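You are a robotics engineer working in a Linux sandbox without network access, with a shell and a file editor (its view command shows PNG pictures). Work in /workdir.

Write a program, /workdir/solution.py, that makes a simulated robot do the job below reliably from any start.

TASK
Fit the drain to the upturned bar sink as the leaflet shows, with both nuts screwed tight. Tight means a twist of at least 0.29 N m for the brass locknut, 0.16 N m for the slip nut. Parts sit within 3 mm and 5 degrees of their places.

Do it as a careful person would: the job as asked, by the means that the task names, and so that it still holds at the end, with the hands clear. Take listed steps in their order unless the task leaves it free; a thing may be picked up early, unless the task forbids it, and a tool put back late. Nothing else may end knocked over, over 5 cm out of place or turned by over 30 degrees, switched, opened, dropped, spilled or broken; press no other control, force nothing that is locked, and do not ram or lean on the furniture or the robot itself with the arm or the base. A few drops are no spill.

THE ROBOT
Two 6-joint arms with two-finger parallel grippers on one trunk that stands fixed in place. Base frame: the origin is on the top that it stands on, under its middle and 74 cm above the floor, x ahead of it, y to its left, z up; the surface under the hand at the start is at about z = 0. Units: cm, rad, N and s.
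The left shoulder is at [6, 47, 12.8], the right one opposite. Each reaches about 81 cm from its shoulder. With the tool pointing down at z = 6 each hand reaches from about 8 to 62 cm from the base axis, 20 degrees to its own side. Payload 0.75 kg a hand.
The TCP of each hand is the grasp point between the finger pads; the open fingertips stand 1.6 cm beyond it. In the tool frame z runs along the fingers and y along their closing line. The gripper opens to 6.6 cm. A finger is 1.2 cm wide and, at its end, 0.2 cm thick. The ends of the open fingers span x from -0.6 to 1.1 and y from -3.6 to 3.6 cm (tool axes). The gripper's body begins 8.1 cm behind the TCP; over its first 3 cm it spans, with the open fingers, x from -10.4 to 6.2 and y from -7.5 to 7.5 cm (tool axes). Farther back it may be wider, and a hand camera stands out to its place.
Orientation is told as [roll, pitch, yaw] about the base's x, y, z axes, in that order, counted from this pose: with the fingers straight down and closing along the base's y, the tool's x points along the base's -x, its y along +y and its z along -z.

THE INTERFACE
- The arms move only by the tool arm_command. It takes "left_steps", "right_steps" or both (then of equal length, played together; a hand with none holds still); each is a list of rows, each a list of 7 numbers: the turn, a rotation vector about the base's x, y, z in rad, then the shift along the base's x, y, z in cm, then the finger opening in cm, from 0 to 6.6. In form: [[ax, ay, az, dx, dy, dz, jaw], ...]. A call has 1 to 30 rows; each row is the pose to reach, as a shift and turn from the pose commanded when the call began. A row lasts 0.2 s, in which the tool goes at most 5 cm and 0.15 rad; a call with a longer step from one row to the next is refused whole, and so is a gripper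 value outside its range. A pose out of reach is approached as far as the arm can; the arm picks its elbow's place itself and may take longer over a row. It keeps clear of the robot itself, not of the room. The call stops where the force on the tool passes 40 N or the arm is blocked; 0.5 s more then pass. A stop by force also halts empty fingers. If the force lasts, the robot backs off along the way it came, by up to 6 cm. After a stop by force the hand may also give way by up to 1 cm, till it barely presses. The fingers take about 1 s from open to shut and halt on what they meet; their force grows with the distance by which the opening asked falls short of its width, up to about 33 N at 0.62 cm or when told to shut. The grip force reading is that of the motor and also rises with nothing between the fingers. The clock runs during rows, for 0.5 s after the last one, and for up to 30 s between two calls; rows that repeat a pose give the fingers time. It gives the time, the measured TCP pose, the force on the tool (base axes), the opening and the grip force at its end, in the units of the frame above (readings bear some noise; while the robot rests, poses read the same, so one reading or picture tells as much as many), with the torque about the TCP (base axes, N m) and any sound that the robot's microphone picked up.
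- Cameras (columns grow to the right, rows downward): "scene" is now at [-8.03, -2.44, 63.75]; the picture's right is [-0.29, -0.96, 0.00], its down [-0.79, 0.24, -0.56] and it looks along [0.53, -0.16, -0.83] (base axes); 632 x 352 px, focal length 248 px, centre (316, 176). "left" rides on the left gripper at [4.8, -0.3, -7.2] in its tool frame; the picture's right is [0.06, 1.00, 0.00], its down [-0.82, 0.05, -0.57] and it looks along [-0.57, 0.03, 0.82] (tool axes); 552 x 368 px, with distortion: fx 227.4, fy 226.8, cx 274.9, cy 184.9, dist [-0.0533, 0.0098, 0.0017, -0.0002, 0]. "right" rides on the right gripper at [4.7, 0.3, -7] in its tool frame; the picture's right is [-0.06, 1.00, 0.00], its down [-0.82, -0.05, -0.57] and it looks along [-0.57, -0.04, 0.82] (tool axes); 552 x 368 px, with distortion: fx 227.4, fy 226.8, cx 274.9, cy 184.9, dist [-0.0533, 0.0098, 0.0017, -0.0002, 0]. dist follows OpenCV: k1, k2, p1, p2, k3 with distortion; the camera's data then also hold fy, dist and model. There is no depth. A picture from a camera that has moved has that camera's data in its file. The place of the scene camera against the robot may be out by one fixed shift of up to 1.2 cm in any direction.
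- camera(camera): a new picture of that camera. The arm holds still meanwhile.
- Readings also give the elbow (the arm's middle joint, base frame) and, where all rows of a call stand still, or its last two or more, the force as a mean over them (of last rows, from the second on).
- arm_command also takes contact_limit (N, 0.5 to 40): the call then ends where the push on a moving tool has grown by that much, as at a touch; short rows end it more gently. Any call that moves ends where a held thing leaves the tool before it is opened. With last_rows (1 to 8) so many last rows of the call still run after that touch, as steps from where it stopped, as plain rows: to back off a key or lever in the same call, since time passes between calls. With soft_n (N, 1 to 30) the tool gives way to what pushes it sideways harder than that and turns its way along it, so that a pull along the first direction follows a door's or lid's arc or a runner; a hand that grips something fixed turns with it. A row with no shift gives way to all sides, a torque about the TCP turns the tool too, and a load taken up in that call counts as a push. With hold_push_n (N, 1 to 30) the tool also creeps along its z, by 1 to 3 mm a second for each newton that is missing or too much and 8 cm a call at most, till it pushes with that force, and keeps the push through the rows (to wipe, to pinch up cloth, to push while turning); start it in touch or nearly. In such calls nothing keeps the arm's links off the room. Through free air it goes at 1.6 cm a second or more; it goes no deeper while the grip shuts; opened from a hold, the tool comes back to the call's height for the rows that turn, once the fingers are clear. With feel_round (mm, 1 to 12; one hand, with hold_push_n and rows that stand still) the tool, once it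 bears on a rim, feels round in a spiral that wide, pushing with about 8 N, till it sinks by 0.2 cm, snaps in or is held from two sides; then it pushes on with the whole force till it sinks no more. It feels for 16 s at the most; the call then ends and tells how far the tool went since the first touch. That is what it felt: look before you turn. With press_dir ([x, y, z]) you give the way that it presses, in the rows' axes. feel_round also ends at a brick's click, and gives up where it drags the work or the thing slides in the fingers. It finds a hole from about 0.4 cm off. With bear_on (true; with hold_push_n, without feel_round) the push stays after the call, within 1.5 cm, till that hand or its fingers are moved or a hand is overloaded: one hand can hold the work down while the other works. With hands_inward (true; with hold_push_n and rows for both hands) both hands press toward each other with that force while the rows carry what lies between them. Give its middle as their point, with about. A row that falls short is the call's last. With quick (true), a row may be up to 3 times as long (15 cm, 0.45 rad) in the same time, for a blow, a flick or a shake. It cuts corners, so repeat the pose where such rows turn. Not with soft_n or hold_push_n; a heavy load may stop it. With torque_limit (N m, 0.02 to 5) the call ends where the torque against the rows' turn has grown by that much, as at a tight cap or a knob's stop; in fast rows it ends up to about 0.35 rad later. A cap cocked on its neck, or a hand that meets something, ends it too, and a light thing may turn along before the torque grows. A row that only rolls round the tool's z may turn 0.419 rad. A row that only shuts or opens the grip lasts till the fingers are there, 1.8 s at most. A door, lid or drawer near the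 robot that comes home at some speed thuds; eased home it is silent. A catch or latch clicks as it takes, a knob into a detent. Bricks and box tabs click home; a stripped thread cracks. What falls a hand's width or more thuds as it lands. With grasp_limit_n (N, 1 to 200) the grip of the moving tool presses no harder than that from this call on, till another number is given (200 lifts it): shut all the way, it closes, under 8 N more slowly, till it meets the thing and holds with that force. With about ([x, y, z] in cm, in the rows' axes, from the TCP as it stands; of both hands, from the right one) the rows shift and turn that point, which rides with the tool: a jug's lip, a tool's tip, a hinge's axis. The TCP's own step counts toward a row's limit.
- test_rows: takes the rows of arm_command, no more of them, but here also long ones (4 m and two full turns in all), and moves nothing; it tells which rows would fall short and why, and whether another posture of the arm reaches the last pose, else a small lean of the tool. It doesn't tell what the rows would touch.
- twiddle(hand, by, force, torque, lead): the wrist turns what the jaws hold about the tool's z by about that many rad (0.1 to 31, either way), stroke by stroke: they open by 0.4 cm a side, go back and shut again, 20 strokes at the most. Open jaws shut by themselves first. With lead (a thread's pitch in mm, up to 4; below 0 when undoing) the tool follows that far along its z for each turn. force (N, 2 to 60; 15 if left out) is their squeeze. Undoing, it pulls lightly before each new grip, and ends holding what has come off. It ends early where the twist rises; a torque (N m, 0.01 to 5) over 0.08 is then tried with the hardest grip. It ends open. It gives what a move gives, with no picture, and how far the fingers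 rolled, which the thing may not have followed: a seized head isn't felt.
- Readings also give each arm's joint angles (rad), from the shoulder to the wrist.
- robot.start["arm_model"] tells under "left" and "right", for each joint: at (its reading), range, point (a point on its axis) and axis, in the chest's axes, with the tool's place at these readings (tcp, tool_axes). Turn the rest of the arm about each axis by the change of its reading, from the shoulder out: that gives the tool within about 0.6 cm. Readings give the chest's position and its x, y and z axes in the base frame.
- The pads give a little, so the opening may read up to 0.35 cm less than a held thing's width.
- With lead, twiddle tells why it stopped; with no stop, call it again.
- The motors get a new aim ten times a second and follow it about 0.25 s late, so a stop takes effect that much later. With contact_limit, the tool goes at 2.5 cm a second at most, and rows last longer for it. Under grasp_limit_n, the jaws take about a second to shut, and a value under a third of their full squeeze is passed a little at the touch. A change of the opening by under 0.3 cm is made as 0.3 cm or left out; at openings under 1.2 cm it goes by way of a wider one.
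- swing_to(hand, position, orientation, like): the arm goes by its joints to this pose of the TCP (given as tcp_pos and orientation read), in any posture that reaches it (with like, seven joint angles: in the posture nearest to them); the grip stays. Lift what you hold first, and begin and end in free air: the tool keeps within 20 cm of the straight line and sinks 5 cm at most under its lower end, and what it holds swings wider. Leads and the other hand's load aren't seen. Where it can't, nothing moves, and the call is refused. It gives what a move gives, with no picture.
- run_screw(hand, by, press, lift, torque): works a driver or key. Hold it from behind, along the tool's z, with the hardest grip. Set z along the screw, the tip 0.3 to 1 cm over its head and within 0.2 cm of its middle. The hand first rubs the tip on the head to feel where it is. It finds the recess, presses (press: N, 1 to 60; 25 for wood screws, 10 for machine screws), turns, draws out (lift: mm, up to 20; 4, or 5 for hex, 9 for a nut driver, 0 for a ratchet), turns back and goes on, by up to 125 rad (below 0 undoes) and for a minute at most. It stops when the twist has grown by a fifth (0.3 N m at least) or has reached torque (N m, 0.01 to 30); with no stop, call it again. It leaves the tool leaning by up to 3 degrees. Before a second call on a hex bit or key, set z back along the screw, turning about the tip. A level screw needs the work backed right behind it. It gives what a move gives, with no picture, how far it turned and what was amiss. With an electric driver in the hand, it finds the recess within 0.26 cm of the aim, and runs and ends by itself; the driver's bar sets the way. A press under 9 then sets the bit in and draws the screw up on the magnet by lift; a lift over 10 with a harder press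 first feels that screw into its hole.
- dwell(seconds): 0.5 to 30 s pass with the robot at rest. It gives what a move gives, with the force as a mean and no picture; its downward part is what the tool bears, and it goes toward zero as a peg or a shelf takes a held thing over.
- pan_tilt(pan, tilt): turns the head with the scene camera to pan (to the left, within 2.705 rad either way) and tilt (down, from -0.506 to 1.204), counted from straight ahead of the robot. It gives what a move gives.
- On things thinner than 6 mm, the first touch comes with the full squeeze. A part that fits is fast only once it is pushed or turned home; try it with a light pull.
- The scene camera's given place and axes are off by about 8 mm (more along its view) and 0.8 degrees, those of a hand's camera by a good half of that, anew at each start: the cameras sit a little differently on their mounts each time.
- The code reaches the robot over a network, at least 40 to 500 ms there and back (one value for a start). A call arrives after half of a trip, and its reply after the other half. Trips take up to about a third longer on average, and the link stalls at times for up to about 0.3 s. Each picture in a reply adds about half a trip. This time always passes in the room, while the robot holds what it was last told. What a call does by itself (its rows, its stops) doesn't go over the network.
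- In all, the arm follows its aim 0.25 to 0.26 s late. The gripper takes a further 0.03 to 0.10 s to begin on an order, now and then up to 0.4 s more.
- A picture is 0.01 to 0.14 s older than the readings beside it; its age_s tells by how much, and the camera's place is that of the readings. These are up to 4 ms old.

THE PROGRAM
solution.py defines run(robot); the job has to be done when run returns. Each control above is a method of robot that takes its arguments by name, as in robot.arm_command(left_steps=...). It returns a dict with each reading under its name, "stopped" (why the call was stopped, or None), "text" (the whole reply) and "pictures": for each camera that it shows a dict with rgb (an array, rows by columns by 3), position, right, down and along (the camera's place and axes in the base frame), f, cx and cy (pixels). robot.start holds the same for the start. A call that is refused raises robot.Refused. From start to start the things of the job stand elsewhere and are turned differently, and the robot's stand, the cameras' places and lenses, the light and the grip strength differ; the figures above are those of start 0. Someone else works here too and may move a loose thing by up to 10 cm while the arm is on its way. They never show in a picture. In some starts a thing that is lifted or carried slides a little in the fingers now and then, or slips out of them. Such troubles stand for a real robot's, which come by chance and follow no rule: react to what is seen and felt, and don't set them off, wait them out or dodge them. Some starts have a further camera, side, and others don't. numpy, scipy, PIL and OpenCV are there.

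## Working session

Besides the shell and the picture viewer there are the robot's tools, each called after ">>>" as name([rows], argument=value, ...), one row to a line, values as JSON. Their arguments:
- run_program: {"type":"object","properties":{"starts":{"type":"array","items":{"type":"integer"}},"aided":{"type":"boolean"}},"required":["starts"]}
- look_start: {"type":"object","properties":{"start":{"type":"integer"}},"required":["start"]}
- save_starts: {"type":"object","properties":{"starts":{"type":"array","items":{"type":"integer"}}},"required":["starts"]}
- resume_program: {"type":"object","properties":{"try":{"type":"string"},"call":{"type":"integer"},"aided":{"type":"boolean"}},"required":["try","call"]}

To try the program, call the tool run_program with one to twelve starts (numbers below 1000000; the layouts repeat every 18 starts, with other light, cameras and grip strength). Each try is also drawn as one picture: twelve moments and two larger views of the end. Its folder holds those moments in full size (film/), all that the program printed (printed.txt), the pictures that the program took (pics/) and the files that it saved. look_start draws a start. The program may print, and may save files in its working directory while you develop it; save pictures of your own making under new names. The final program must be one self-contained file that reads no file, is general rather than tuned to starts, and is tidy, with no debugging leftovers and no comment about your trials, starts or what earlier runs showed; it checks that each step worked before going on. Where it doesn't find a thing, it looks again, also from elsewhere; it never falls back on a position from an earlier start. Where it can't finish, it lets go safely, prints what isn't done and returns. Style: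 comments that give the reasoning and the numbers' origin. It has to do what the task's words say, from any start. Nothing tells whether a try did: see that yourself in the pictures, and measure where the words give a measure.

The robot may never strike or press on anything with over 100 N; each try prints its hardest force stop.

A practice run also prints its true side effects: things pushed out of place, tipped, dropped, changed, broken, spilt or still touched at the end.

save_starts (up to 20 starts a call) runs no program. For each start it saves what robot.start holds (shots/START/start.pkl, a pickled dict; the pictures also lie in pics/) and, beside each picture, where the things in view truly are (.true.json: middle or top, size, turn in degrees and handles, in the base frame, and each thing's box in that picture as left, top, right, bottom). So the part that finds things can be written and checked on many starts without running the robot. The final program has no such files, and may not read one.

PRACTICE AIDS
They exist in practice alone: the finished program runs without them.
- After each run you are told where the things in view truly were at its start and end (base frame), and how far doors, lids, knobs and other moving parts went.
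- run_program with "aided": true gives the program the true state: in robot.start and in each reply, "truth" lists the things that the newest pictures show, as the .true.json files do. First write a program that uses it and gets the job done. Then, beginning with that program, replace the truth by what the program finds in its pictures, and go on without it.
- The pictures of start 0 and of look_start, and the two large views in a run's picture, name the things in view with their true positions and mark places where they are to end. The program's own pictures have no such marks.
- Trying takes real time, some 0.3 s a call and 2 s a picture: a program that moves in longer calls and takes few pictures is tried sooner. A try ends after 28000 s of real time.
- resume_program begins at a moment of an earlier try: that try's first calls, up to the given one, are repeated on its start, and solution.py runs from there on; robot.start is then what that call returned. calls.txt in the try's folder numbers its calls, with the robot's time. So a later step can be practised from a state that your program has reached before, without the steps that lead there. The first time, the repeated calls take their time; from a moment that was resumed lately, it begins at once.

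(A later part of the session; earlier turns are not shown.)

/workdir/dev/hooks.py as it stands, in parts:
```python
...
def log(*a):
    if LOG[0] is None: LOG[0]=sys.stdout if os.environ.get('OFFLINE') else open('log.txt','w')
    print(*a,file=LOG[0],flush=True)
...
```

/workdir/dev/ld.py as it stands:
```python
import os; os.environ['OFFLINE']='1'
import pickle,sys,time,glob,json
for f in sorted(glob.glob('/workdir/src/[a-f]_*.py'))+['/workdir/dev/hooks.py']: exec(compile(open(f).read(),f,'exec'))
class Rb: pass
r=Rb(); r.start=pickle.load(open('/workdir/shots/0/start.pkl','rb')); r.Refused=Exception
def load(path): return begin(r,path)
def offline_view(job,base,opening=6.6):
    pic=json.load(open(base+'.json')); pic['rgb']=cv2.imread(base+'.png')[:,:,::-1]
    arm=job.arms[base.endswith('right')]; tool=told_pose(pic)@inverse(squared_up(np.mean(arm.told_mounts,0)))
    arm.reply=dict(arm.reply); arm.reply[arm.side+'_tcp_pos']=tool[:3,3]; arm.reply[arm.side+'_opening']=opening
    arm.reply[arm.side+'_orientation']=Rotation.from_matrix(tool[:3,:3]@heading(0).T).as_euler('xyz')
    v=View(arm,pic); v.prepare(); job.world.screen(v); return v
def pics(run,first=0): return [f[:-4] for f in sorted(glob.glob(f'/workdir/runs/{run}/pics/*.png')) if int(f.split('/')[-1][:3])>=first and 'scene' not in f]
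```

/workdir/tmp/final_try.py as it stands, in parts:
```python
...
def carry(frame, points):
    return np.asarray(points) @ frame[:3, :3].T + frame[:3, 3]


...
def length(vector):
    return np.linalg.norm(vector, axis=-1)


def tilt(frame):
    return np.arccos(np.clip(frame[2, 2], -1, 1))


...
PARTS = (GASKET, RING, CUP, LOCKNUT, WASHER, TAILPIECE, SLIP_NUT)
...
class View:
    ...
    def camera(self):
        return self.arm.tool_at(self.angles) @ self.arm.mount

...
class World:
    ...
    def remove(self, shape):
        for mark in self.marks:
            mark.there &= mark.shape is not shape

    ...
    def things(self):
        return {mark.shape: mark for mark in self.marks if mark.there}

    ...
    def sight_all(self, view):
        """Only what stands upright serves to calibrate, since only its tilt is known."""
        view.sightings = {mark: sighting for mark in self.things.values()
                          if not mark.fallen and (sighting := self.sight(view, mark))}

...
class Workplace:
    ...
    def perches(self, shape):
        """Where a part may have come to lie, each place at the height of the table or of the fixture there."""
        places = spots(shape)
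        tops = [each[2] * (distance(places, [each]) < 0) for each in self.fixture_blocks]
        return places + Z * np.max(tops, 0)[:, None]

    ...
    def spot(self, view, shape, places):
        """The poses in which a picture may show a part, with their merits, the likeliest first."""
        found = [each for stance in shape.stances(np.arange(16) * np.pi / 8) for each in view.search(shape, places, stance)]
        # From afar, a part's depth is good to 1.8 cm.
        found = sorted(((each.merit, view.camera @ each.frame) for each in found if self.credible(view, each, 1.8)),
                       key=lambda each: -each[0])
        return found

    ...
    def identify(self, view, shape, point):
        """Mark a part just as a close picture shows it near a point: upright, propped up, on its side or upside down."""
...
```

```bash
cd /workdir && sed -n '/CHECKPOINT 3/,$p' runs/023_start108/log.txt | cut -c1-260 | grep -v " down " 
```

```text
  [c163 705s] CHECKPOINT 3
  [c163 706s] cost 0.145
  [c163 706s] plan locknut [ 29.92  -33.656  -0.008] right 0.0 0.524 6.6 0.0
  [c170 724s] grip locknut [-0.057 -0.021  0.012] [-0.066 -0.031 -0.028] 6.0 17.3
      truth c171 brass locknut [30.1, -33.9, 5.1] 0
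  [c172 730s] held [-0.075 -0.013 -0.021 -0.004 -0.002] 0.821
      truth c173 brass locknut [34.7, -27.3, 0.6] 0
  [c173 738s] STOPPED arm_command stopped in row 15 (right hand): the held thing left the tool; the commanded pose is now the measured one t: 332.4 | left_tcp_pos: [31.53, 42.55, 34.19] | left_orientation: [-0.012, -0.125, -0.021] | left_contact_force: [-0.1, 
  [c173 738s] MISHAP the locknut slipped out of the fingers
  [c176 744s] aim right [ -1.14  -10.946 -10.231   2.378   2.16   -0.892] [  3.743  12.795 -13.673   3.753   6.605   3.051] [-1.83   0.907  0.099  0.769 -3.513  3.18 ]
  [c178 751s] spot locknut [(0.53, array([ 34.6, -27.1,   0.4]), 0.04), (0.13, array([ 30.3, -20.7,   6. ]), 1.61), (0.12, array([ 23.4, -15.9,   2. ]), 1.62), (0.1, array([21.3, -9.7,  6.3]), 1.71)]
  [c180 763s] spot locknut [(0.45, array([ 34.5, -27.1,   0.5]), 0.0), (0.06, array([ 32.8, -24.4,   3.7]), 1.55), (0.05, array([ 33.3, -24.2,   2.4]), 1.57), (0.03, array([ 32.9, -27.4,   2.8]), 1.56)]
  [c180 771s] identify [(0.75, 0.0, array([ 34.5, -27.1,   0.5]), True), None, None]
  [c180 772s] cost 0.264
  [c180 772s] plan locknut [ 34.517 -27.127  -0.   ] right 0.0 -1.571 6.6 0.0
  [c186 804s] grip locknut [0.024 0.005 0.029] [-0.095 -0.035 -0.05 ] 5.79 18.9
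      truth c187 brass locknut [34.7, -27.4, 5.0] 0
  [c188 810s] held [ 0.094 -0.022 -0.019  0.004 -0.001] 0.839
      truth c189 brass locknut [33.5, -28.1, 0.6] 180
  [c189 817s] STOPPED arm_command stopped in row 9 (right hand): the held thing left the tool; the commanded pose is now the measured one t: 380.7 | left_tcp_pos: [31.52, 42.57, 34.21] | left_orientation: [-0.012, -0.125, -0.021] | left_contact_force: [0.5, 0.
  [c189 817s] MISHAP the locknut slipped out of the fingers
  [c192 823s] aim right [  1.194  -5.5   -13.86   -0.988   3.088   0.291] [ 3.096  8.889 -9.173  4.241  2.897  2.776] [ 0.    -0.601  1.927  0.    -4.262 -0.   ]
  [c194 836s] spot locknut [(0.35, array([ 33.3, -28. ,   0.7]), 0.01), (0.08, array([-2.4, -5.7,  6. ]), 1.58), (0.05, array([  9.9, -42.9,   1.2]), 1.6), (0.05, array([ 40.9, -19.1,   5.9]), 1.48)]
  [c196 847s] spot locknut [(0.46, array([ 33.4, -27.9,   0.5]), 0.01), (0.05, array([ 32.3, -24.7,   2.6]), 1.54), (0.05, array([ 32.7, -29.4,   2.6]), 1.55), (0.03, array([ 32.1, -31.8,   2. ]), 1.57)]
  [c196 853s] identify [(0.79, 0.01, array([ 33.4, -27.9,   0.5]), True), (0.74, 1.54, array([ 32.3, -24.2,   1.9]), np.False_), None]
  [c196 854s] cost 0.224
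  [c196 854s] plan locknut [ 33.362 -27.893  -0.001] right 0.0 -1.222 6.6 0.0
  [c204 881s] grip locknut [ 0.06  -0.006  0.064] [ 0.    -0.064 -0.004] 6.0 19.9
      truth c205 brass locknut [33.5, -28.2, 5.0] 180
  [c206 887s] held [ 0.11  -0.022  0.036  0.    -0.004] 0.811
      truth c207 brass locknut [28.2, -2.2, 22.0] 179
  [c208 900s] held [-0.008 -0.007 -0.006  0.     0.014] 0.744
  [c208 900s] axis [32.246 -4.823 19.977] True
      truth c209 brass locknut [32.6, -5.0, 22.5] 179
      truth c210 brass locknut [32.6, -5.1, 21.2] 179
  [c210 907s] over [ 0.023 -0.045  0.076]
  [c211 909s] held [ 0.01   0.008  0.007 -0.004 -0.009] 0.783
      truth c213 brass locknut [32.5, -5.0, 19.7] 180
      truth c216 brass locknut [32.6, -5.1, 18.5] 180
  [c217 921s] held [-0.005 -0.     0.002 -0.001 -0.006] 0.859
  [c217 921s] let go? -2.1 [-0.036 -0.004 -0.019] 0.007
      truth c218 brass locknut [32.6, -5.1, 17.5] 180
  [c221 932s] seat locknut (array([ 0.1  , -0.024, -0.787]), np.float64(0.0039007150758315367), np.float64(0.8285714285714286), True)
  [c223 937s] seat locknut (array([ 0.086, -0.048, -0.804]), np.float64(0.004351752056793316), np.float64(0.8823529411764706), True)
  [c225 944s] seat locknut (array([ 0.13 ,  0.001, -0.787]), np.float64(0.012494264828704645), np.float64(0.855072463768116), True)
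  [c227 950s] seat locknut (array([ 0.129,  0.005, -0.791]), np.float64(0.001908823501669829), np.float64(0.8723404255319149), True)
  [c227 950s] MISHAP the locknut is upside down
  [c227 951s] detour? inf 5.343
  [c227 951s] plan locknut [32.303 -4.858 17.994] right 2.6 0.349 6.6 3.137
  [c229 960s] ends [(np.float64(0.9357142857142857), array([ 0.017, -0.005, -1.   ]))]
  [c238 975s] grip locknut [-0.049 -0.028 -0.038] [-0.068 -0.038 -0.027] 5.82 18.7
      truth c239 brass locknut [32.5, -5.2, 22.0] 180
  [c240 980s] held [ 0.043 -0.023  0.073 -0.01  -0.009] 0.766
  [c240 980s] stopover 4.404 [ 35.45 -34.     3.  ] 1.57 1.021
      truth c241 brass locknut [36.3, -34.2, 8.3] 92
  [c242 994s] held [ 0.01  -0.011 -0.005 -0.038  0.028] 0.689
      truth c243 brass locknut [36.1, -34.2, 3.1] 90
  [c248 1010s] cost 1.019
  [c248 1010s] plan locknut [ 35.45 -34.     3.  ] right -1.2 -3.142 6.6 1.57
  [c251 1025s] ends [(np.float64(0.8483412322274881), array([ 0.998, -0.059,  0.006]))]
  [c259 1040s] grip locknut [ 0.069 -0.029  0.017] [-0.042  0.06  -0.062] 5.82 18.6
      truth c260 brass locknut [41.6, -34.5, 0.6] 180
  [c260 1043s] STOPPED arm_command stopped in row 7 (right hand): the held thing left the tool; the commanded pose is now the measured one t: 535.0 | left_tcp_pos: [31.5, 42.6, 34.23] | left_orientation: [-0.012, -0.125, -0.019] | left_contact_force: [0.1, 1.2
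  [c261 1045s] MISHAP the locknut slipped out of the fingers
  [c264 1053s] aim right [  1.689   2.558 -25.81   -1.065   6.611   1.965] [  3.966  10.236 -10.291   1.551   2.326   5.329] [ 0.608  3.285 -4.258  1.625  2.735  0.119]
  [c266 1065s] spot locknut [(0.24, array([ 42.1, -34.6,  -0.8]), 0.02), (0.08, array([ 40.3, -35.6,   4.8]), 1.43), (0.06, array([ 41.2, -18.9,   5.6]), 1.48), (0.05, array([ 42.1, -15.8,   1.9]), 1.58)]
  [c268 1077s] spot locknut [(0.43, array([ 41.5, -34.3,   0.5]), 0.01), (0.02, array([ 40.7, -35.4,   2. ]), 1.53), (0.02, array([ 40.6, -34.2,   2. ]), 1.57), (0.02, array([ 41.5, -34.4,   2.4]), 1.56)]
  [c268 1085s] identify [(0.8, 0.01, array([ 41.5, -34.3,   0.5]), True), None, None]
  [c268 1086s] cost 0.383
  [c268 1086s] plan locknut [ 41.499 -34.307  -0.003] right 0.0 1.571 6.6 0.0
  [c278 1117s] grip locknut [ 0.035 -0.011 -0.023] [ 0.055 -0.     0.077] 5.79 19.1
      truth c279 brass locknut [41.5, -34.7, 4.8] 180
  [c280 1122s] held [-0.017 -0.033  0.11   0.004  0.001] 0.832
      truth c281 brass locknut [37.2, -7.8, 22.0] 179
  [c282 1133s] held [ 0.009 -0.001 -0.    -0.003  0.002] 0.835
  [c282 1133s] axis [32.217 -4.833 19.975] False
      truth c283 brass locknut [32.4, -4.9, 22.6] 180
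      truth c284 brass locknut [32.4, -4.9, 21.3] 180
  [c290 1149s] over [-0.04   0.062  0.374]
  [c291 1150s] held [ 0.002 -0.002  0.     0.005 -0.003] 0.842
      truth c293 brass locknut [32.4, -5.0, 20.1] 180
      truth c294 brass locknut [32.5, -4.9, 19.0] 180
  [c296 1160s] held [ 0.003 -0.004 -0.046 -0.027 -0.001] 0.813
  [c296 1160s] let go? -2.1 [-0.026 -0.018  0.06 ] 0.027
      truth c297 brass locknut [32.5, -5.1, 17.5] 180
  [c300 1169s] seat locknut (array([-0.006, -0.028, -0.766]), np.float64(0.005780583400149683), np.float64(0.7777777777777778), True)
  [c302 1175s] seat locknut (array([-0.001,  0.017, -0.776]), np.float64(0.004841610867178891), np.float64(0.9), True)
  [c304 1181s] seat locknut (array([-0.009, -0.021, -0.75 ]), np.float64(0.005082861689125588), np.float64(0.7862068965517242), True)
  [c306 1187s] seat locknut (array([-0.011, -0.017, -0.731]), np.float64(0.007550086245246126), np.float64(0.9507042253521126), True)
  [c306 1187s] MISHAP the locknut is upside down
  [c306 1188s] detour? inf 5.358
  [c306 1188s] plan locknut [32.209 -4.841 18.065] right 2.6 1.745 6.6 3.134
  [c308 1199s] ends [(np.float64(0.8679245283018868), array([ 0.019,  0.001, -1.   ]))]
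  [c317 1214s] grip locknut [ 0.036  0.007 -0.015] [ 0.036 -0.014 -0.025] 6.03 17.0
      truth c318 brass locknut [32.3, -5.4, 22.4] 179
  [c319 1219s] held [-0.061 -0.025 -0.076 -0.001  0.011] 0.685
  [c319 1219s] stopover 4.493 [ 35.45 -34.     3.  ] 1.57 1.041
      truth c320 brass locknut [35.6, -33.6, 25.3] 137
      truth c321 brass locknut [36.4, -34.2, 8.4] 89
  [c322 1238s] held [ 0.017 -0.027  0.039 -0.044  0.017] 0.68
      truth c323 brass locknut [36.2, -34.3, 3.1] 88
      truth c325 brass locknut [36.3, -35.3, 3.0] 90
  [c325 1249s] cost 1.019
  [c325 1249s] plan locknut [ 35.45 -34.     3.  ] right -1.2 -3.142 6.6 1.57
  [c328 1260s] ends [(np.float64(0.8293838862559242), array([ 0.999, -0.037,  0.006]))]
  [c328 1260s] MISHAP the locknut does not lie as it seemed to
  [c328 1260s] TROUBLE the locknut does not lie as it seemed to, and 8 goes have not helped
  [c328 1260s] CHECKPOINT trouble
```

```bash
cd /workdir && grep -h -B6 -A3 MISHAP runs/023_start112/log.txt runs/023_start110/log.txt | cut -c1-240; grep -c STOPPED runs/023_*/log.txt
```

```text
  [c124 578s] cost 0.506
  [c124 578s] plan pressure cup [ 44.77  -19.65   -0.013] right 0.4 0.698 6.6 0.0
      truth c127 pressure cup [43.8, -20.2, 2.6] 0
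  [c127 591s] ends [(np.float64(0.9779179810725552), array([-0.002, -0.003,  1.   ]))]
      truth c128 pressure cup [39.2, -21.7, 2.6] 0
  [c132 601s] grip pressure cup [0.035 0.074 0.036] [0.121 0.18  0.096] 0.0 5.9
  [c134 606s] MISHAP the fingers missed the pressure cup
  [c136 618s] spot pressure cup [(0.73, array([ 39. , -21.5,   2.7]), 0.01), (0.11, array([-0.3, -0.3,  2.4]), 0.02), (0.1, array([ 0.9, -2.7,  7. ]), 2.14), (0.09, array([35.1, 22.5,  3.1]), 2.1)]
  [c138 633s] spot pressure cup [(0.67, array([ 39. , -21.5,   2.8]), 0.01), (0.03, array([ 38.7, -24. ,   1.8]), 2.11), (0.03, array([ 39.2, -23.8,   2.6]), 2.13), (0.03, array([ 36.2, -23.9,   3.6]), 2.13)]
  [c138 639s] identify [(0.96, 0.01, array([ 39. , -21.5,   2.8]), True), None, None, None, None]
--
  [c121 636s] plan pressure cup [ 19.547 -35.883  -0.007] right 0.2 2.793 6.6 0.0
  [c133 670s] grip pressure cup [-0.055 -0.032 -0.039] [-0.029 -0.016 -0.032] 5.62 21.6
      truth c134 pressure cup [19.7, -36.0, 7.1] 0
  [c135 677s] held [ 0.028 -0.004 -0.069  0.001 -0.007] 0.9
      truth c136 pressure cup [19.6, -36.5, 2.6] 0
  [c136 682s] STOPPED arm_command stopped in row 7 (right hand): the held thing left the tool; the commanded pose is now the measured one t: 292.1 | left_tcp_pos: [31.45, 42.97, 34.2] | left_orientation: [0.054, -0.128, -0.07] | left_contac
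  [c136 682s] MISHAP the pressure cup slipped out of the fingers
  [c139 689s] aim right [-0.362 -1.881 -9.81  -0.013  2.39   0.946] [ 6.537  7.633 -9.711  1.858  4.151  2.583] [-2.144 -1.022  1.579  1.613 -2.89  -4.332]
  [c141 698s] spot pressure cup [(0.44, array([ 19.5, -36.5,   1.9]), 0.04), (0.16, array([-0.5, -0.1,  3.5]), 0.02), (0.07, array([ 12.3, -41.6,   6.5]), 2.1), (0.06, array([ 2.7, -3.9,  4.1]), 2.07)]
  [c143 710s] spot pressure cup [(0.68, array([ 19.5, -36.5,   3. ]), 0.01), (0.04, array([ 19.1, -35.8,   4.8]), 2.16), (0.04, array([ 19.1, -39.5,   3.7]), 2.12), (0.03, array([ 18.1, -38.9,   5. ]), 2.15)]
runs/023_start104/log.txt:0
runs/023_start105/log.txt:0
runs/023_start106/log.txt:0
runs/023_start107/log.txt:0
runs/023_start108/log.txt:3
runs/023_start109/log.txt:0
runs/023_start110/log.txt:1
runs/023_start111/log.txt:0
runs/023_start112/log.txt:0
runs/023_start113/log.txt:0
```

```bash
cd /workdir && ls runs/022_start96 | head -30; ls runs/022_start96/pics | head -8; ls runs/022_start96/pics | wc -l; sed -n 1,12p runs/022_start96/calls.txt | cut -c1-200; cat dev/t35.py
```

```text
calls.txt
ck_0.pkl
ck_d1.pkl
ck_d10.pkl
ck_d11.pkl
ck_d12.pkl
ck_d13.pkl
ck_d14.pkl
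ck_d2.pkl
ck_d3.pkl
ck_d4.pkl
ck_d5.pkl
ck_d6.pkl
ck_d7.pkl
ck_d8.pkl
ck_d9.pkl
dbg_080.jpg
dbg_085.jpg
dbg_101.jpg
dbg_111.jpg
dbg_127.jpg
dbg_132.jpg
dbg_135.jpg
dbg_147.jpg
dbg_156.jpg
dbg_168.jpg
dbg_173.jpg
dbg_186.jpg
dbg_193.jpg
dbg_203.jpg
000_left.json
000_left.png
000_right.json
000_right.png
000_scene.json
000_scene.png
000_side.json
000_side.png
336
1 3.0 s arm_command
2 5.0 s arm_command
3 7.0 s arm_command
4 8.6 s arm_command
5 10.7 s arm_command
6 12.7 s arm_command
7 14.3 s arm_command
8 14.7 s camera
9 18.1 s arm_command
10 18.4 s camera
11 21.8 s arm_command
12 22.1 s camera
exec(open('/workdir/dev/ld.py').read())
import re
AX={0:(32.5,-5),11:(32.5,-5),1:(22.5,0),2:(22.5,0),3:(32.5,10),4:(27.5,5),5:(27.5,-5),12:(27.5,-5),17:(27.5,-5),6:(27.5,0),8:(27.5,0),9:(27.5,0),14:(27.5,0),7:(27.5,10),10:(32.5,0),16:(32.5,0),13:(22.5,5),15:(32.5,5)}
def cases(run):
    cams=[int(l.split()[0]) for l in open(f'/workdir/runs/{run}/calls.txt') if 'camera' in l]; P=pics(run,1)
    ck=None; tr={}
    for l in open(f'/workdir/runs/{run}/log.txt'):
        m=re.match(r'  \[c(\d+) \d+s\] CHECKPOINT (\S+)',l)
        if m: ck=m[2]
        m=re.match(r'      truth c(\d+) (.*) \[(.*)\] ',l)
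        if m: tr[m[2]]=(int(m[1]),np.array(m[3].split(','),float))
        m=re.match(r'  \[c(\d+) \d+s\] plan (.*) \[.*\] (left|right) \S+ (\S+) (\S+)',l)
        if m: task=[t for t in TASKS if t.shape.name==m[2]][0]; lean=float(m[4])
        m=re.match(r'  \[c(\d+) \d+s\] axis',l)
        if m and not task.by_wall:
            c,t=[v for k,v in tr.items() if task.shape.name in k][0]
            if c==int(m[1])-1: yield int(m[1]),P[cams.index(int(m[1]))],task,lean,ck,t
if __name__=='__main__':
  out=[]
  for run in sys.argv[2:]:
    axis=np.array(AX[int(run.split('start')[1])%18])
    for c,b,task,lean,ck,t in cases(run):
        job=load(f'{run}/ck_{ck}.pkl'); sh=task.shape; job.world.remove(sh)
        v=offline_view(job,b,task.width-0.15); M=v.arm.mount; held=task.held(lean,1,0)
        s=v.find_held(sh,held,held[:3,:3])
        if s is None: continue
        v.blockers.append((sh,s.frame)); job.world.views.append(v); job.world.sight_all(v); job.world.adjust()
        base=job.world.things[task.base]; part=carry(v.camera@s.frame,Z*sh.top/2)[:2]; true=axis-t[:2]
        res=[base.place[:2]-part-true,job.world.local_place(v,base)[:2]-part-true]
        g=v.sightings.get(base)
        print(run[-2:],c,sh.name[-6:],v.arm.side[0],*[r.round(2) for r in res],g and ('q%.2f sh%.2f'%(g.quality,g.share),np.sqrt(np.diag(g.spread)).round(3),difference(inverse(v.camera)@base.frame,g.frame,base.shape).round(2)),flush=True)
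        out.append((sh.name,res,v.camera,base.place,g and (g.frame,g.spread),part+true,base.shape.name))
  pickle.dump(out,open(sys.argv[1],'wb'))
```

```bash
cd /workdir && cat > dev/t40.py <<'EOF'
# spot/identify on the pictures of hard drops
exec(open('/workdir/dev/ld.py').read())
import re
def debug_view(*a): pass
def note(*a): pass
def drops(run):
    cams=[int(l.split()[0]) for l in open(f'/workdir/runs/{run}/calls.txt') if 'camera' in l]
    P=[f[:-4] for f in sorted(glob.glob(f'/workdir/runs/{run}/pics/*.png')) if int(f.split('/')[-1][:3])>=1]
    assert len(P)==len(cams),(len(P),len(cams))
    n=0; last=0; tr={}
    for l in open(f'/workdir/runs/{run}/log.txt'):
        m=re.match(r'  \[c(\d+) \d+s\] held',l)
        if m: last=int(m[1])
        m=re.match(r'      truth c(\d+) (.*) \[(.*)\] (\S+)',l)
        if m: tr[m[2]]=(np.array(m[3].split(','),float),float(m[4]))
        m=re.match(r'  \[c(\d+) \d+s\] DROP (.*?) \d+ from',l)
        if m:
            n+=1; c=int(m[1]); sh=[s for s in PARTS if s.name==m[2]][0]
            yield c,n,sh,[(k,p) for k,p in zip(cams,P) if last<k<=c and 'scene' not in p],[v for k,v in tr.items() if sh.name in k]
if __name__=='__main__':
  for a in sys.argv[1:]:
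    st,cc=a.split(':'); run='022_start'+st
    for c,n,sh,ps,t in drops(run):
        if c!=int(cc): continue
        print('==',a,sh.name,t,len(ps),flush=True)
        job=load(f'{run}/ck_d{n}.pkl'); job.world.remove(sh)
        for k,p in ps[:5]:
            t0=time.time(); v=offline_view(job,p); job.world.sight_all(v)
            f=job.spot(v,sh,job.perches(sh))
            print('  ',k,p[-9:],'dist %.0f'%length(v.camera[:3,3]-t[0][0]),[(round(float(m),2),carry(fr,Z*sh.top/2).round(1).tolist(),round(np.degrees(tilt(fr)))) for m,fr in f[:3]],'%.0fs'%(time.time()-t0),flush=True)
            if f and length(v.camera[:3,3]-t[0][0])<26:
                job.world.views.append(v)
                ok=job.identify(v,sh,carry(f[0][1],sh.middle)); m=job.world.things.get(sh)
                print('      identify',ok,m and (carry(m.frame,Z*sh.top/2).round(1),round(np.degrees(tilt(m.frame)))),flush=True); job.world.remove(sh)
EOF
(timeout 550 python3 dev/t40.py 90:161 95:249 98:376 103:81 103:590 96:578 92:545 95:187 > tmp/o1.txt 2>&1 &) ; timeout 550 python3 dev/t40.py 96:476 99:335 91:210 95:448 98:247 99:392 103:191 92:94 91:292 98:265 > tmp/o2.txt 2>&1; sleep 5; cat tmp/o1.txt tmp/o2.txt
```

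```text
== 90:161 slip nut [(array([41.5, 22.9,  1.2]), 0.0)] 20
   115 /140_left dist 38 [(0.57, [41.1, 23.1, 1.5], 1), (0.45, [41.1, 23.1, 1.3], 170), (0.18, [53.8, 18.6, 1.7], 93)] 3s
   118 143_right dist 59 [(0.32, [22.3, -5.0, 14.7], 86), (0.3, [22.0, -5.3, 13.4], 84), (0.27, [41.4, 23.2, 0.4], 177)] 3s
   121 /147_left dist 37 [(0.15, [53.3, 4.0, 3.8], 88), (0.15, [40.5, 8.7, 1.3], 91), (0.15, [42.7, 8.4, 8.1], 91)] 2s
   123 /149_left dist 45 [(0.5, [41.2, 23.1, 1.3], 0), (0.37, [41.8, 22.5, 0.1], 177), (0.21, [40.0, 24.6, 6.3], 81)] 3s
   125 /151_left dist 40 [(0.35, [21.2, 0.1, 6.4], 95), (0.27, [22.7, 2.4, 13.7], 91), (0.26, [22.1, 4.3, 10.1], 82)] 3s
== 95:249 slip nut [(array([36.2, 20.3,  2.1]), 20.0)] 20
   203 /239_left dist 36 [(0.7, [36.5, 20.0, 0.5], 2), (0.53, [36.4, 20.1, 0.7], 171), (0.17, [20.0, 8.0, 2.8], 96)] 3s
   206 242_right dist 54 [(0.27, [18.2, -1.8, 11.1], 100), (0.14, [36.0, 20.6, 2.5], 1), (0.1, [18.9, -3.4, 15.4], 88)] 3s
   209 /246_left dist 35 [(0.27, [59.9, 4.3, 1.6], 101), (0.08, [68.9, 9.1, 3.5], 93), (0.07, [61.0, 35.1, 3.1], 98)] 3s
   211 /248_left dist 37 [(0.16, [18.9, 4.3, 15.0], 93), (0.13, [37.3, 0.1, 4.5], 92), (0.1, [47.2, 8.9, 3.1], 87)] 3s
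   213 /250_left dist 44 [(0.58, [36.9, 19.0, -0.1], 167), (0.48, [36.1, 20.0, 1.9], 1), (0.17, [35.8, 19.9, 1.9], 84)] 4s
== 98:376 slip nut [(array([38.6, 41.9,  2.7]), 90.0)] 6
   365 /411_left dist 39 [(0.46, [38.9, 42.3, 2.0], 91), (0.13, [38.6, 42.3, 2.3], 89), (0.09, [66.8, 20.4, 2.3], 86)] 3s
   367 /413_left dist 38 [(0.47, [38.3, 42.3, 3.0], 90), (0.32, [38.6, 42.3, 2.5], 90), (0.14, [34.3, 10.8, 12.3], 97)] 4s
   369 /416_left dist 35 [(0.17, [40.0, 26.7, 2.9], 90), (0.08, [70.6, 33.5, 1.4], 92), (0.08, [65.6, 21.6, 1.3], 88)] 3s
   371 /418_left dist 36 [(0.22, [5.8, 67.8, 0.8], 90), (0.19, [20.2, 11.4, 3.2], 88), (0.15, [17.6, 14.9, 5.1], 92)] 3s
   373 /420_left dist 34 [(0.21, [16.1, 11.9, 1.3], 84), (0.14, [38.6, 42.2, 2.2], 91), (0.12, [55.9, 28.0, 2.9], 89)] 3s
== 103:81 slip nut [(array([25.1, 49.7,  0.8]), 180.0)] 1
   80 /101_left dist 35 [(0.74, [24.9, 49.7, 1.0], 179), (0.16, [49.5, 15.0, 1.7], 88), (0.09, [40.8, 44.7, 4.0], 91)] 4s
== 103:590 slip nut [(array([20. , 44.6,  0.8]), 180.0)] 1
   589 /639_left dist 36 [(0.62, [19.8, 44.7, 0.8], 180), (0.52, [19.9, 44.7, 1.7], 4), (0.18, [50.0, 14.4, 2.6], 96)] 4s
== 96:578 locknut [(array([ 14.6, -19.8,   3. ]), 90.0)] 20
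   534 585_right dist 33 [(0.25, [14.7, -21.0, 2.7], 90), (0.23, [19.0, -8.2, 13.8], 95), (0.08, [18.7, -12.1, 1.8], 89)] 2s
   536 587_right dist 36 [(0.29, [14.6, -20.1, 2.7], 89), (0.06, [18.1, -13.6, 5.3], 90), (0.05, [19.5, -14.6, 7.9], 91)] 2s
   538 589_right dist 43 [(0.1, [14.6, -20.0, 2.7], 89), (0.07, [18.9, -14.6, 5.1], 90), (0.05, [17.2, -11.2, 2.8], 100)] 2s
   540 591_right dist 42 [(0.04, [8.2, -36.8, 5.1], 95), (0.03, [33.5, -16.6, 5.1], 91), (0.03, [8.8, -37.0, 3.0], 89)] 2s
   543 /595_left dist 53 [(0.2, [14.1, -22.0, 1.4], 91), (0.17, [19.0, 2.8, 12.9], 97), (0.06, [15.1, -20.4, 2.7], 85)] 2s
== 92:545 locknut [(array([ 17. , -23. ,   0.6]), 0.0)] 1
   544 594_right dist 36 [(0.54, [20.0, -16.0, 2.2], 2), (0.09, [33.6, -4.0, 3.0], 90), (0.07, [19.6, -15.2, 5.4], 89)] 2s
== 95:187 locknut [(array([9.9, 1.7, 0.6]), 180.0)] 1
   186 221_right dist 50 [(0.28, [9.8, 1.5, 0.8], 1), (0.2, [12.2, -1.7, 4.9], 91), (0.2, [11.0, -0.3, 2.9], 92)] 2s
== 96:476 pressure cup [(array([46.5,  4.4,  3.8]), 122.0)] 20
   430 476_right dist 50 [(0.13, [1.6, -1.3, 3.6], 2), (0.11, [35.7, 11.9, 4.1], 120), (0.09, [1.2, -1.9, 6.8], 122)] 5s
   433 /479_left dist 42 [(0.25, [47.0, 3.5, 3.5], 125), (0.18, [47.7, 2.7, 1.2], 174), (0.09, [22.2, -15.3, 4.6], 123)] 5s
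   436 482_right dist 42 [(0.25, [23.7, 23.2, 2.1], 177), (0.18, [25.5, 16.0, 6.3], 119), (0.14, [26.9, 14.4, 6.4], 121)] 5s
   438 484_right dist 45 [(0.15, [33.2, 15.7, 3.1], 123), (0.11, [35.4, 14.1, 4.4], 122), (0.11, [22.4, 13.6, 4.1], 117)] 5s
   441 /488_left dist 39 [(0.26, [47.0, 3.6, 3.8], 121), (0.14, [47.0, 2.8, 2.8], 122), (0.07, [45.8, 3.2, 2.3], 124)] 4s
== 99:335 pressure cup [(array([65.7, -1.7,  3.8]), 122.0)] 20
   283 320_right dist 56 [(0.17, [33.0, 12.1, 5.2], 124), (0.12, [34.7, 14.6, 4.1], 120), (0.12, [22.1, 14.7, 2.2], 121)] 5s
   286 /323_left dist 57 [(0.12, [22.1, -14.2, 2.7], 119), (0.06, [21.1, -11.5, 5.3], 123), (0.06, [34.0, -14.1, 2.5], 119)] 5s
   288 /326_left dist 59 [(0.09, [-1.2, -1.2, 3.6], 122), (0.07, [54.5, 3.9, 1.0], 1), (0.07, [0.8, 0.8, 5.8], 3)] 5s
   291 329_right dist 58 [(0.11, [0.5, -0.8, 5.6], 3), (0.11, [35.0, 12.1, 4.2], 118), (0.1, [32.1, -6.3, 11.7], 0)] 5s
   293 331_right dist 59 [(0.23, [21.6, 23.5, 2.1], 175), (0.13, [0.3, -0.3, 5.2], 1), (0.1, [21.7, 14.9, 5.1], 119)] 4s
== 91:210 tailpiece [(array([ 38.2, -12.3,   4. ]), 180.0)] 1
   209 243_right dist 38 [(0.4, [37.8, -12.9, 5.8], 3), (0.38, [38.1, -12.5, 4.5], 180), (0.19, [38.5, -10.3, 1.2], 91)] 4s
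== 95:448 tailpiece [(array([ 65.4, -30.3,   2. ]), 91.0)] 1
   447 496_right dist 49 [(0.5, [65.7, -30.1, 1.3], 88), (0.29, [64.3, -30.7, 2.7], 93), (0.28, [66.0, -30.1, 1.0], 92)] 3s
== 98:247 tailpiece [(array([56.9,  0.7,  2.2]), 90.0)] 1
   246 286_right dist 53 [(0.35, [59.4, 1.2, 1.2], 99), (0.22, [57.3, 0.3, 2.6], 88), (0.19, [56.8, 0.6, 1.8], 90)] 4s
== 99:392 tailpiece [(array([ 23.6, -27.1,   2. ]), 91.0)] 3
   385 428_right dist 35 [(0.22, [68.7, -21.0, 3.4], 93), (0.17, [17.9, -7.9, 4.6], 89), (0.1, [30.9, -11.1, 14.9], 85)] 3s
   388 /431_left dist 59 [(0.07, [21.1, 5.8, 14.9], 92), (0.07, [37.4, 6.5, 4.7], 91), (0.06, [30.3, 9.7, 14.8], 83)] 3s
   391 435_right dist 40 [(0.75, [23.6, -27.2, 2.1], 86), (0.44, [23.5, -27.1, 2.0], 89), (0.15, [31.8, -4.0, 16.6], 88)] 3s
== 103:191 tailpiece [(array([ 42.2, -53.5,   2. ]), 91.0)] 8
   170 203_right dist 46 [(0.08, [28.3, 6.2, 14.1], 86), (0.08, [29.3, 1.5, 16.0], 171), (0.08, [27.8, 4.0, 15.3], 95)] 3s
   173 /206_left dist 84 [(0.18, [59.9, 19.0, 3.8], 90), (0.17, [16.7, 1.6, 11.7], 89), (0.15, [16.9, 3.3, 13.8], 90)] 3s
   176 210_right dist 53 [(0.12, [16.9, 10.2, 12.0], 92), (0.11, [17.1, 6.5, 12.8], 82), (0.09, [28.2, 2.6, 16.1], 82)] 3s
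   179 /213_left dist 92 [(0.15, [30.8, 19.3, 4.5], 98), (0.15, [29.3, -29.7, 1.8], 91), (0.14, [27.5, 15.1, 11.8], 87)] 3s
   182 217_right dist 49 [(0.13, [31.8, 16.5, 0.8], 88), (0.12, [54.5, 12.3, 1.3], 78), (0.09, [27.4, 5.9, 15.8], 92)] 3s
== 92:94 tailpiece [(array([ 63.3, -12.7,   4. ]), 0.0)] 3
   87 106_right dist 51 [(0.21, [28.0, 0.9, 15.1], 91), (0.16, [13.2, -13.0, 4.6], 94), (0.15, [28.1, 2.7, 13.7], 93)] 4s
   90 /110_left dist 60 [(0.22, [17.5, -0.9, 13.5], 91), (0.15, [62.9, 19.3, 2.0], 91), (0.13, [16.7, 2.0, 13.9], 91)] 4s
   93 114_right dist 51 [(0.68, [63.2, -12.3, 3.9], 0), (0.53, [63.3, -12.3, 3.8], 0), (0.28, [63.1, -12.3, 4.1], 97)] 4s
== 91:292 friction ring [] 1
Traceback (most recent call last):
  File "/workdir/dev/t40.py", line 30, in <module>
    print('  ',k,p[-9:],'dist %.0f'%length(v.camera[:3,3]-t[0][0]),[(round(float(m),2),carry(fr,Z*sh.top/2).round(1).tolist(),round(np.degrees(tilt(fr)))) for m,fr in f[:3]],'%.0fs'%(time.time()-t0),flush=True)
                                                          ~^^^
IndexError: list index out of range
```

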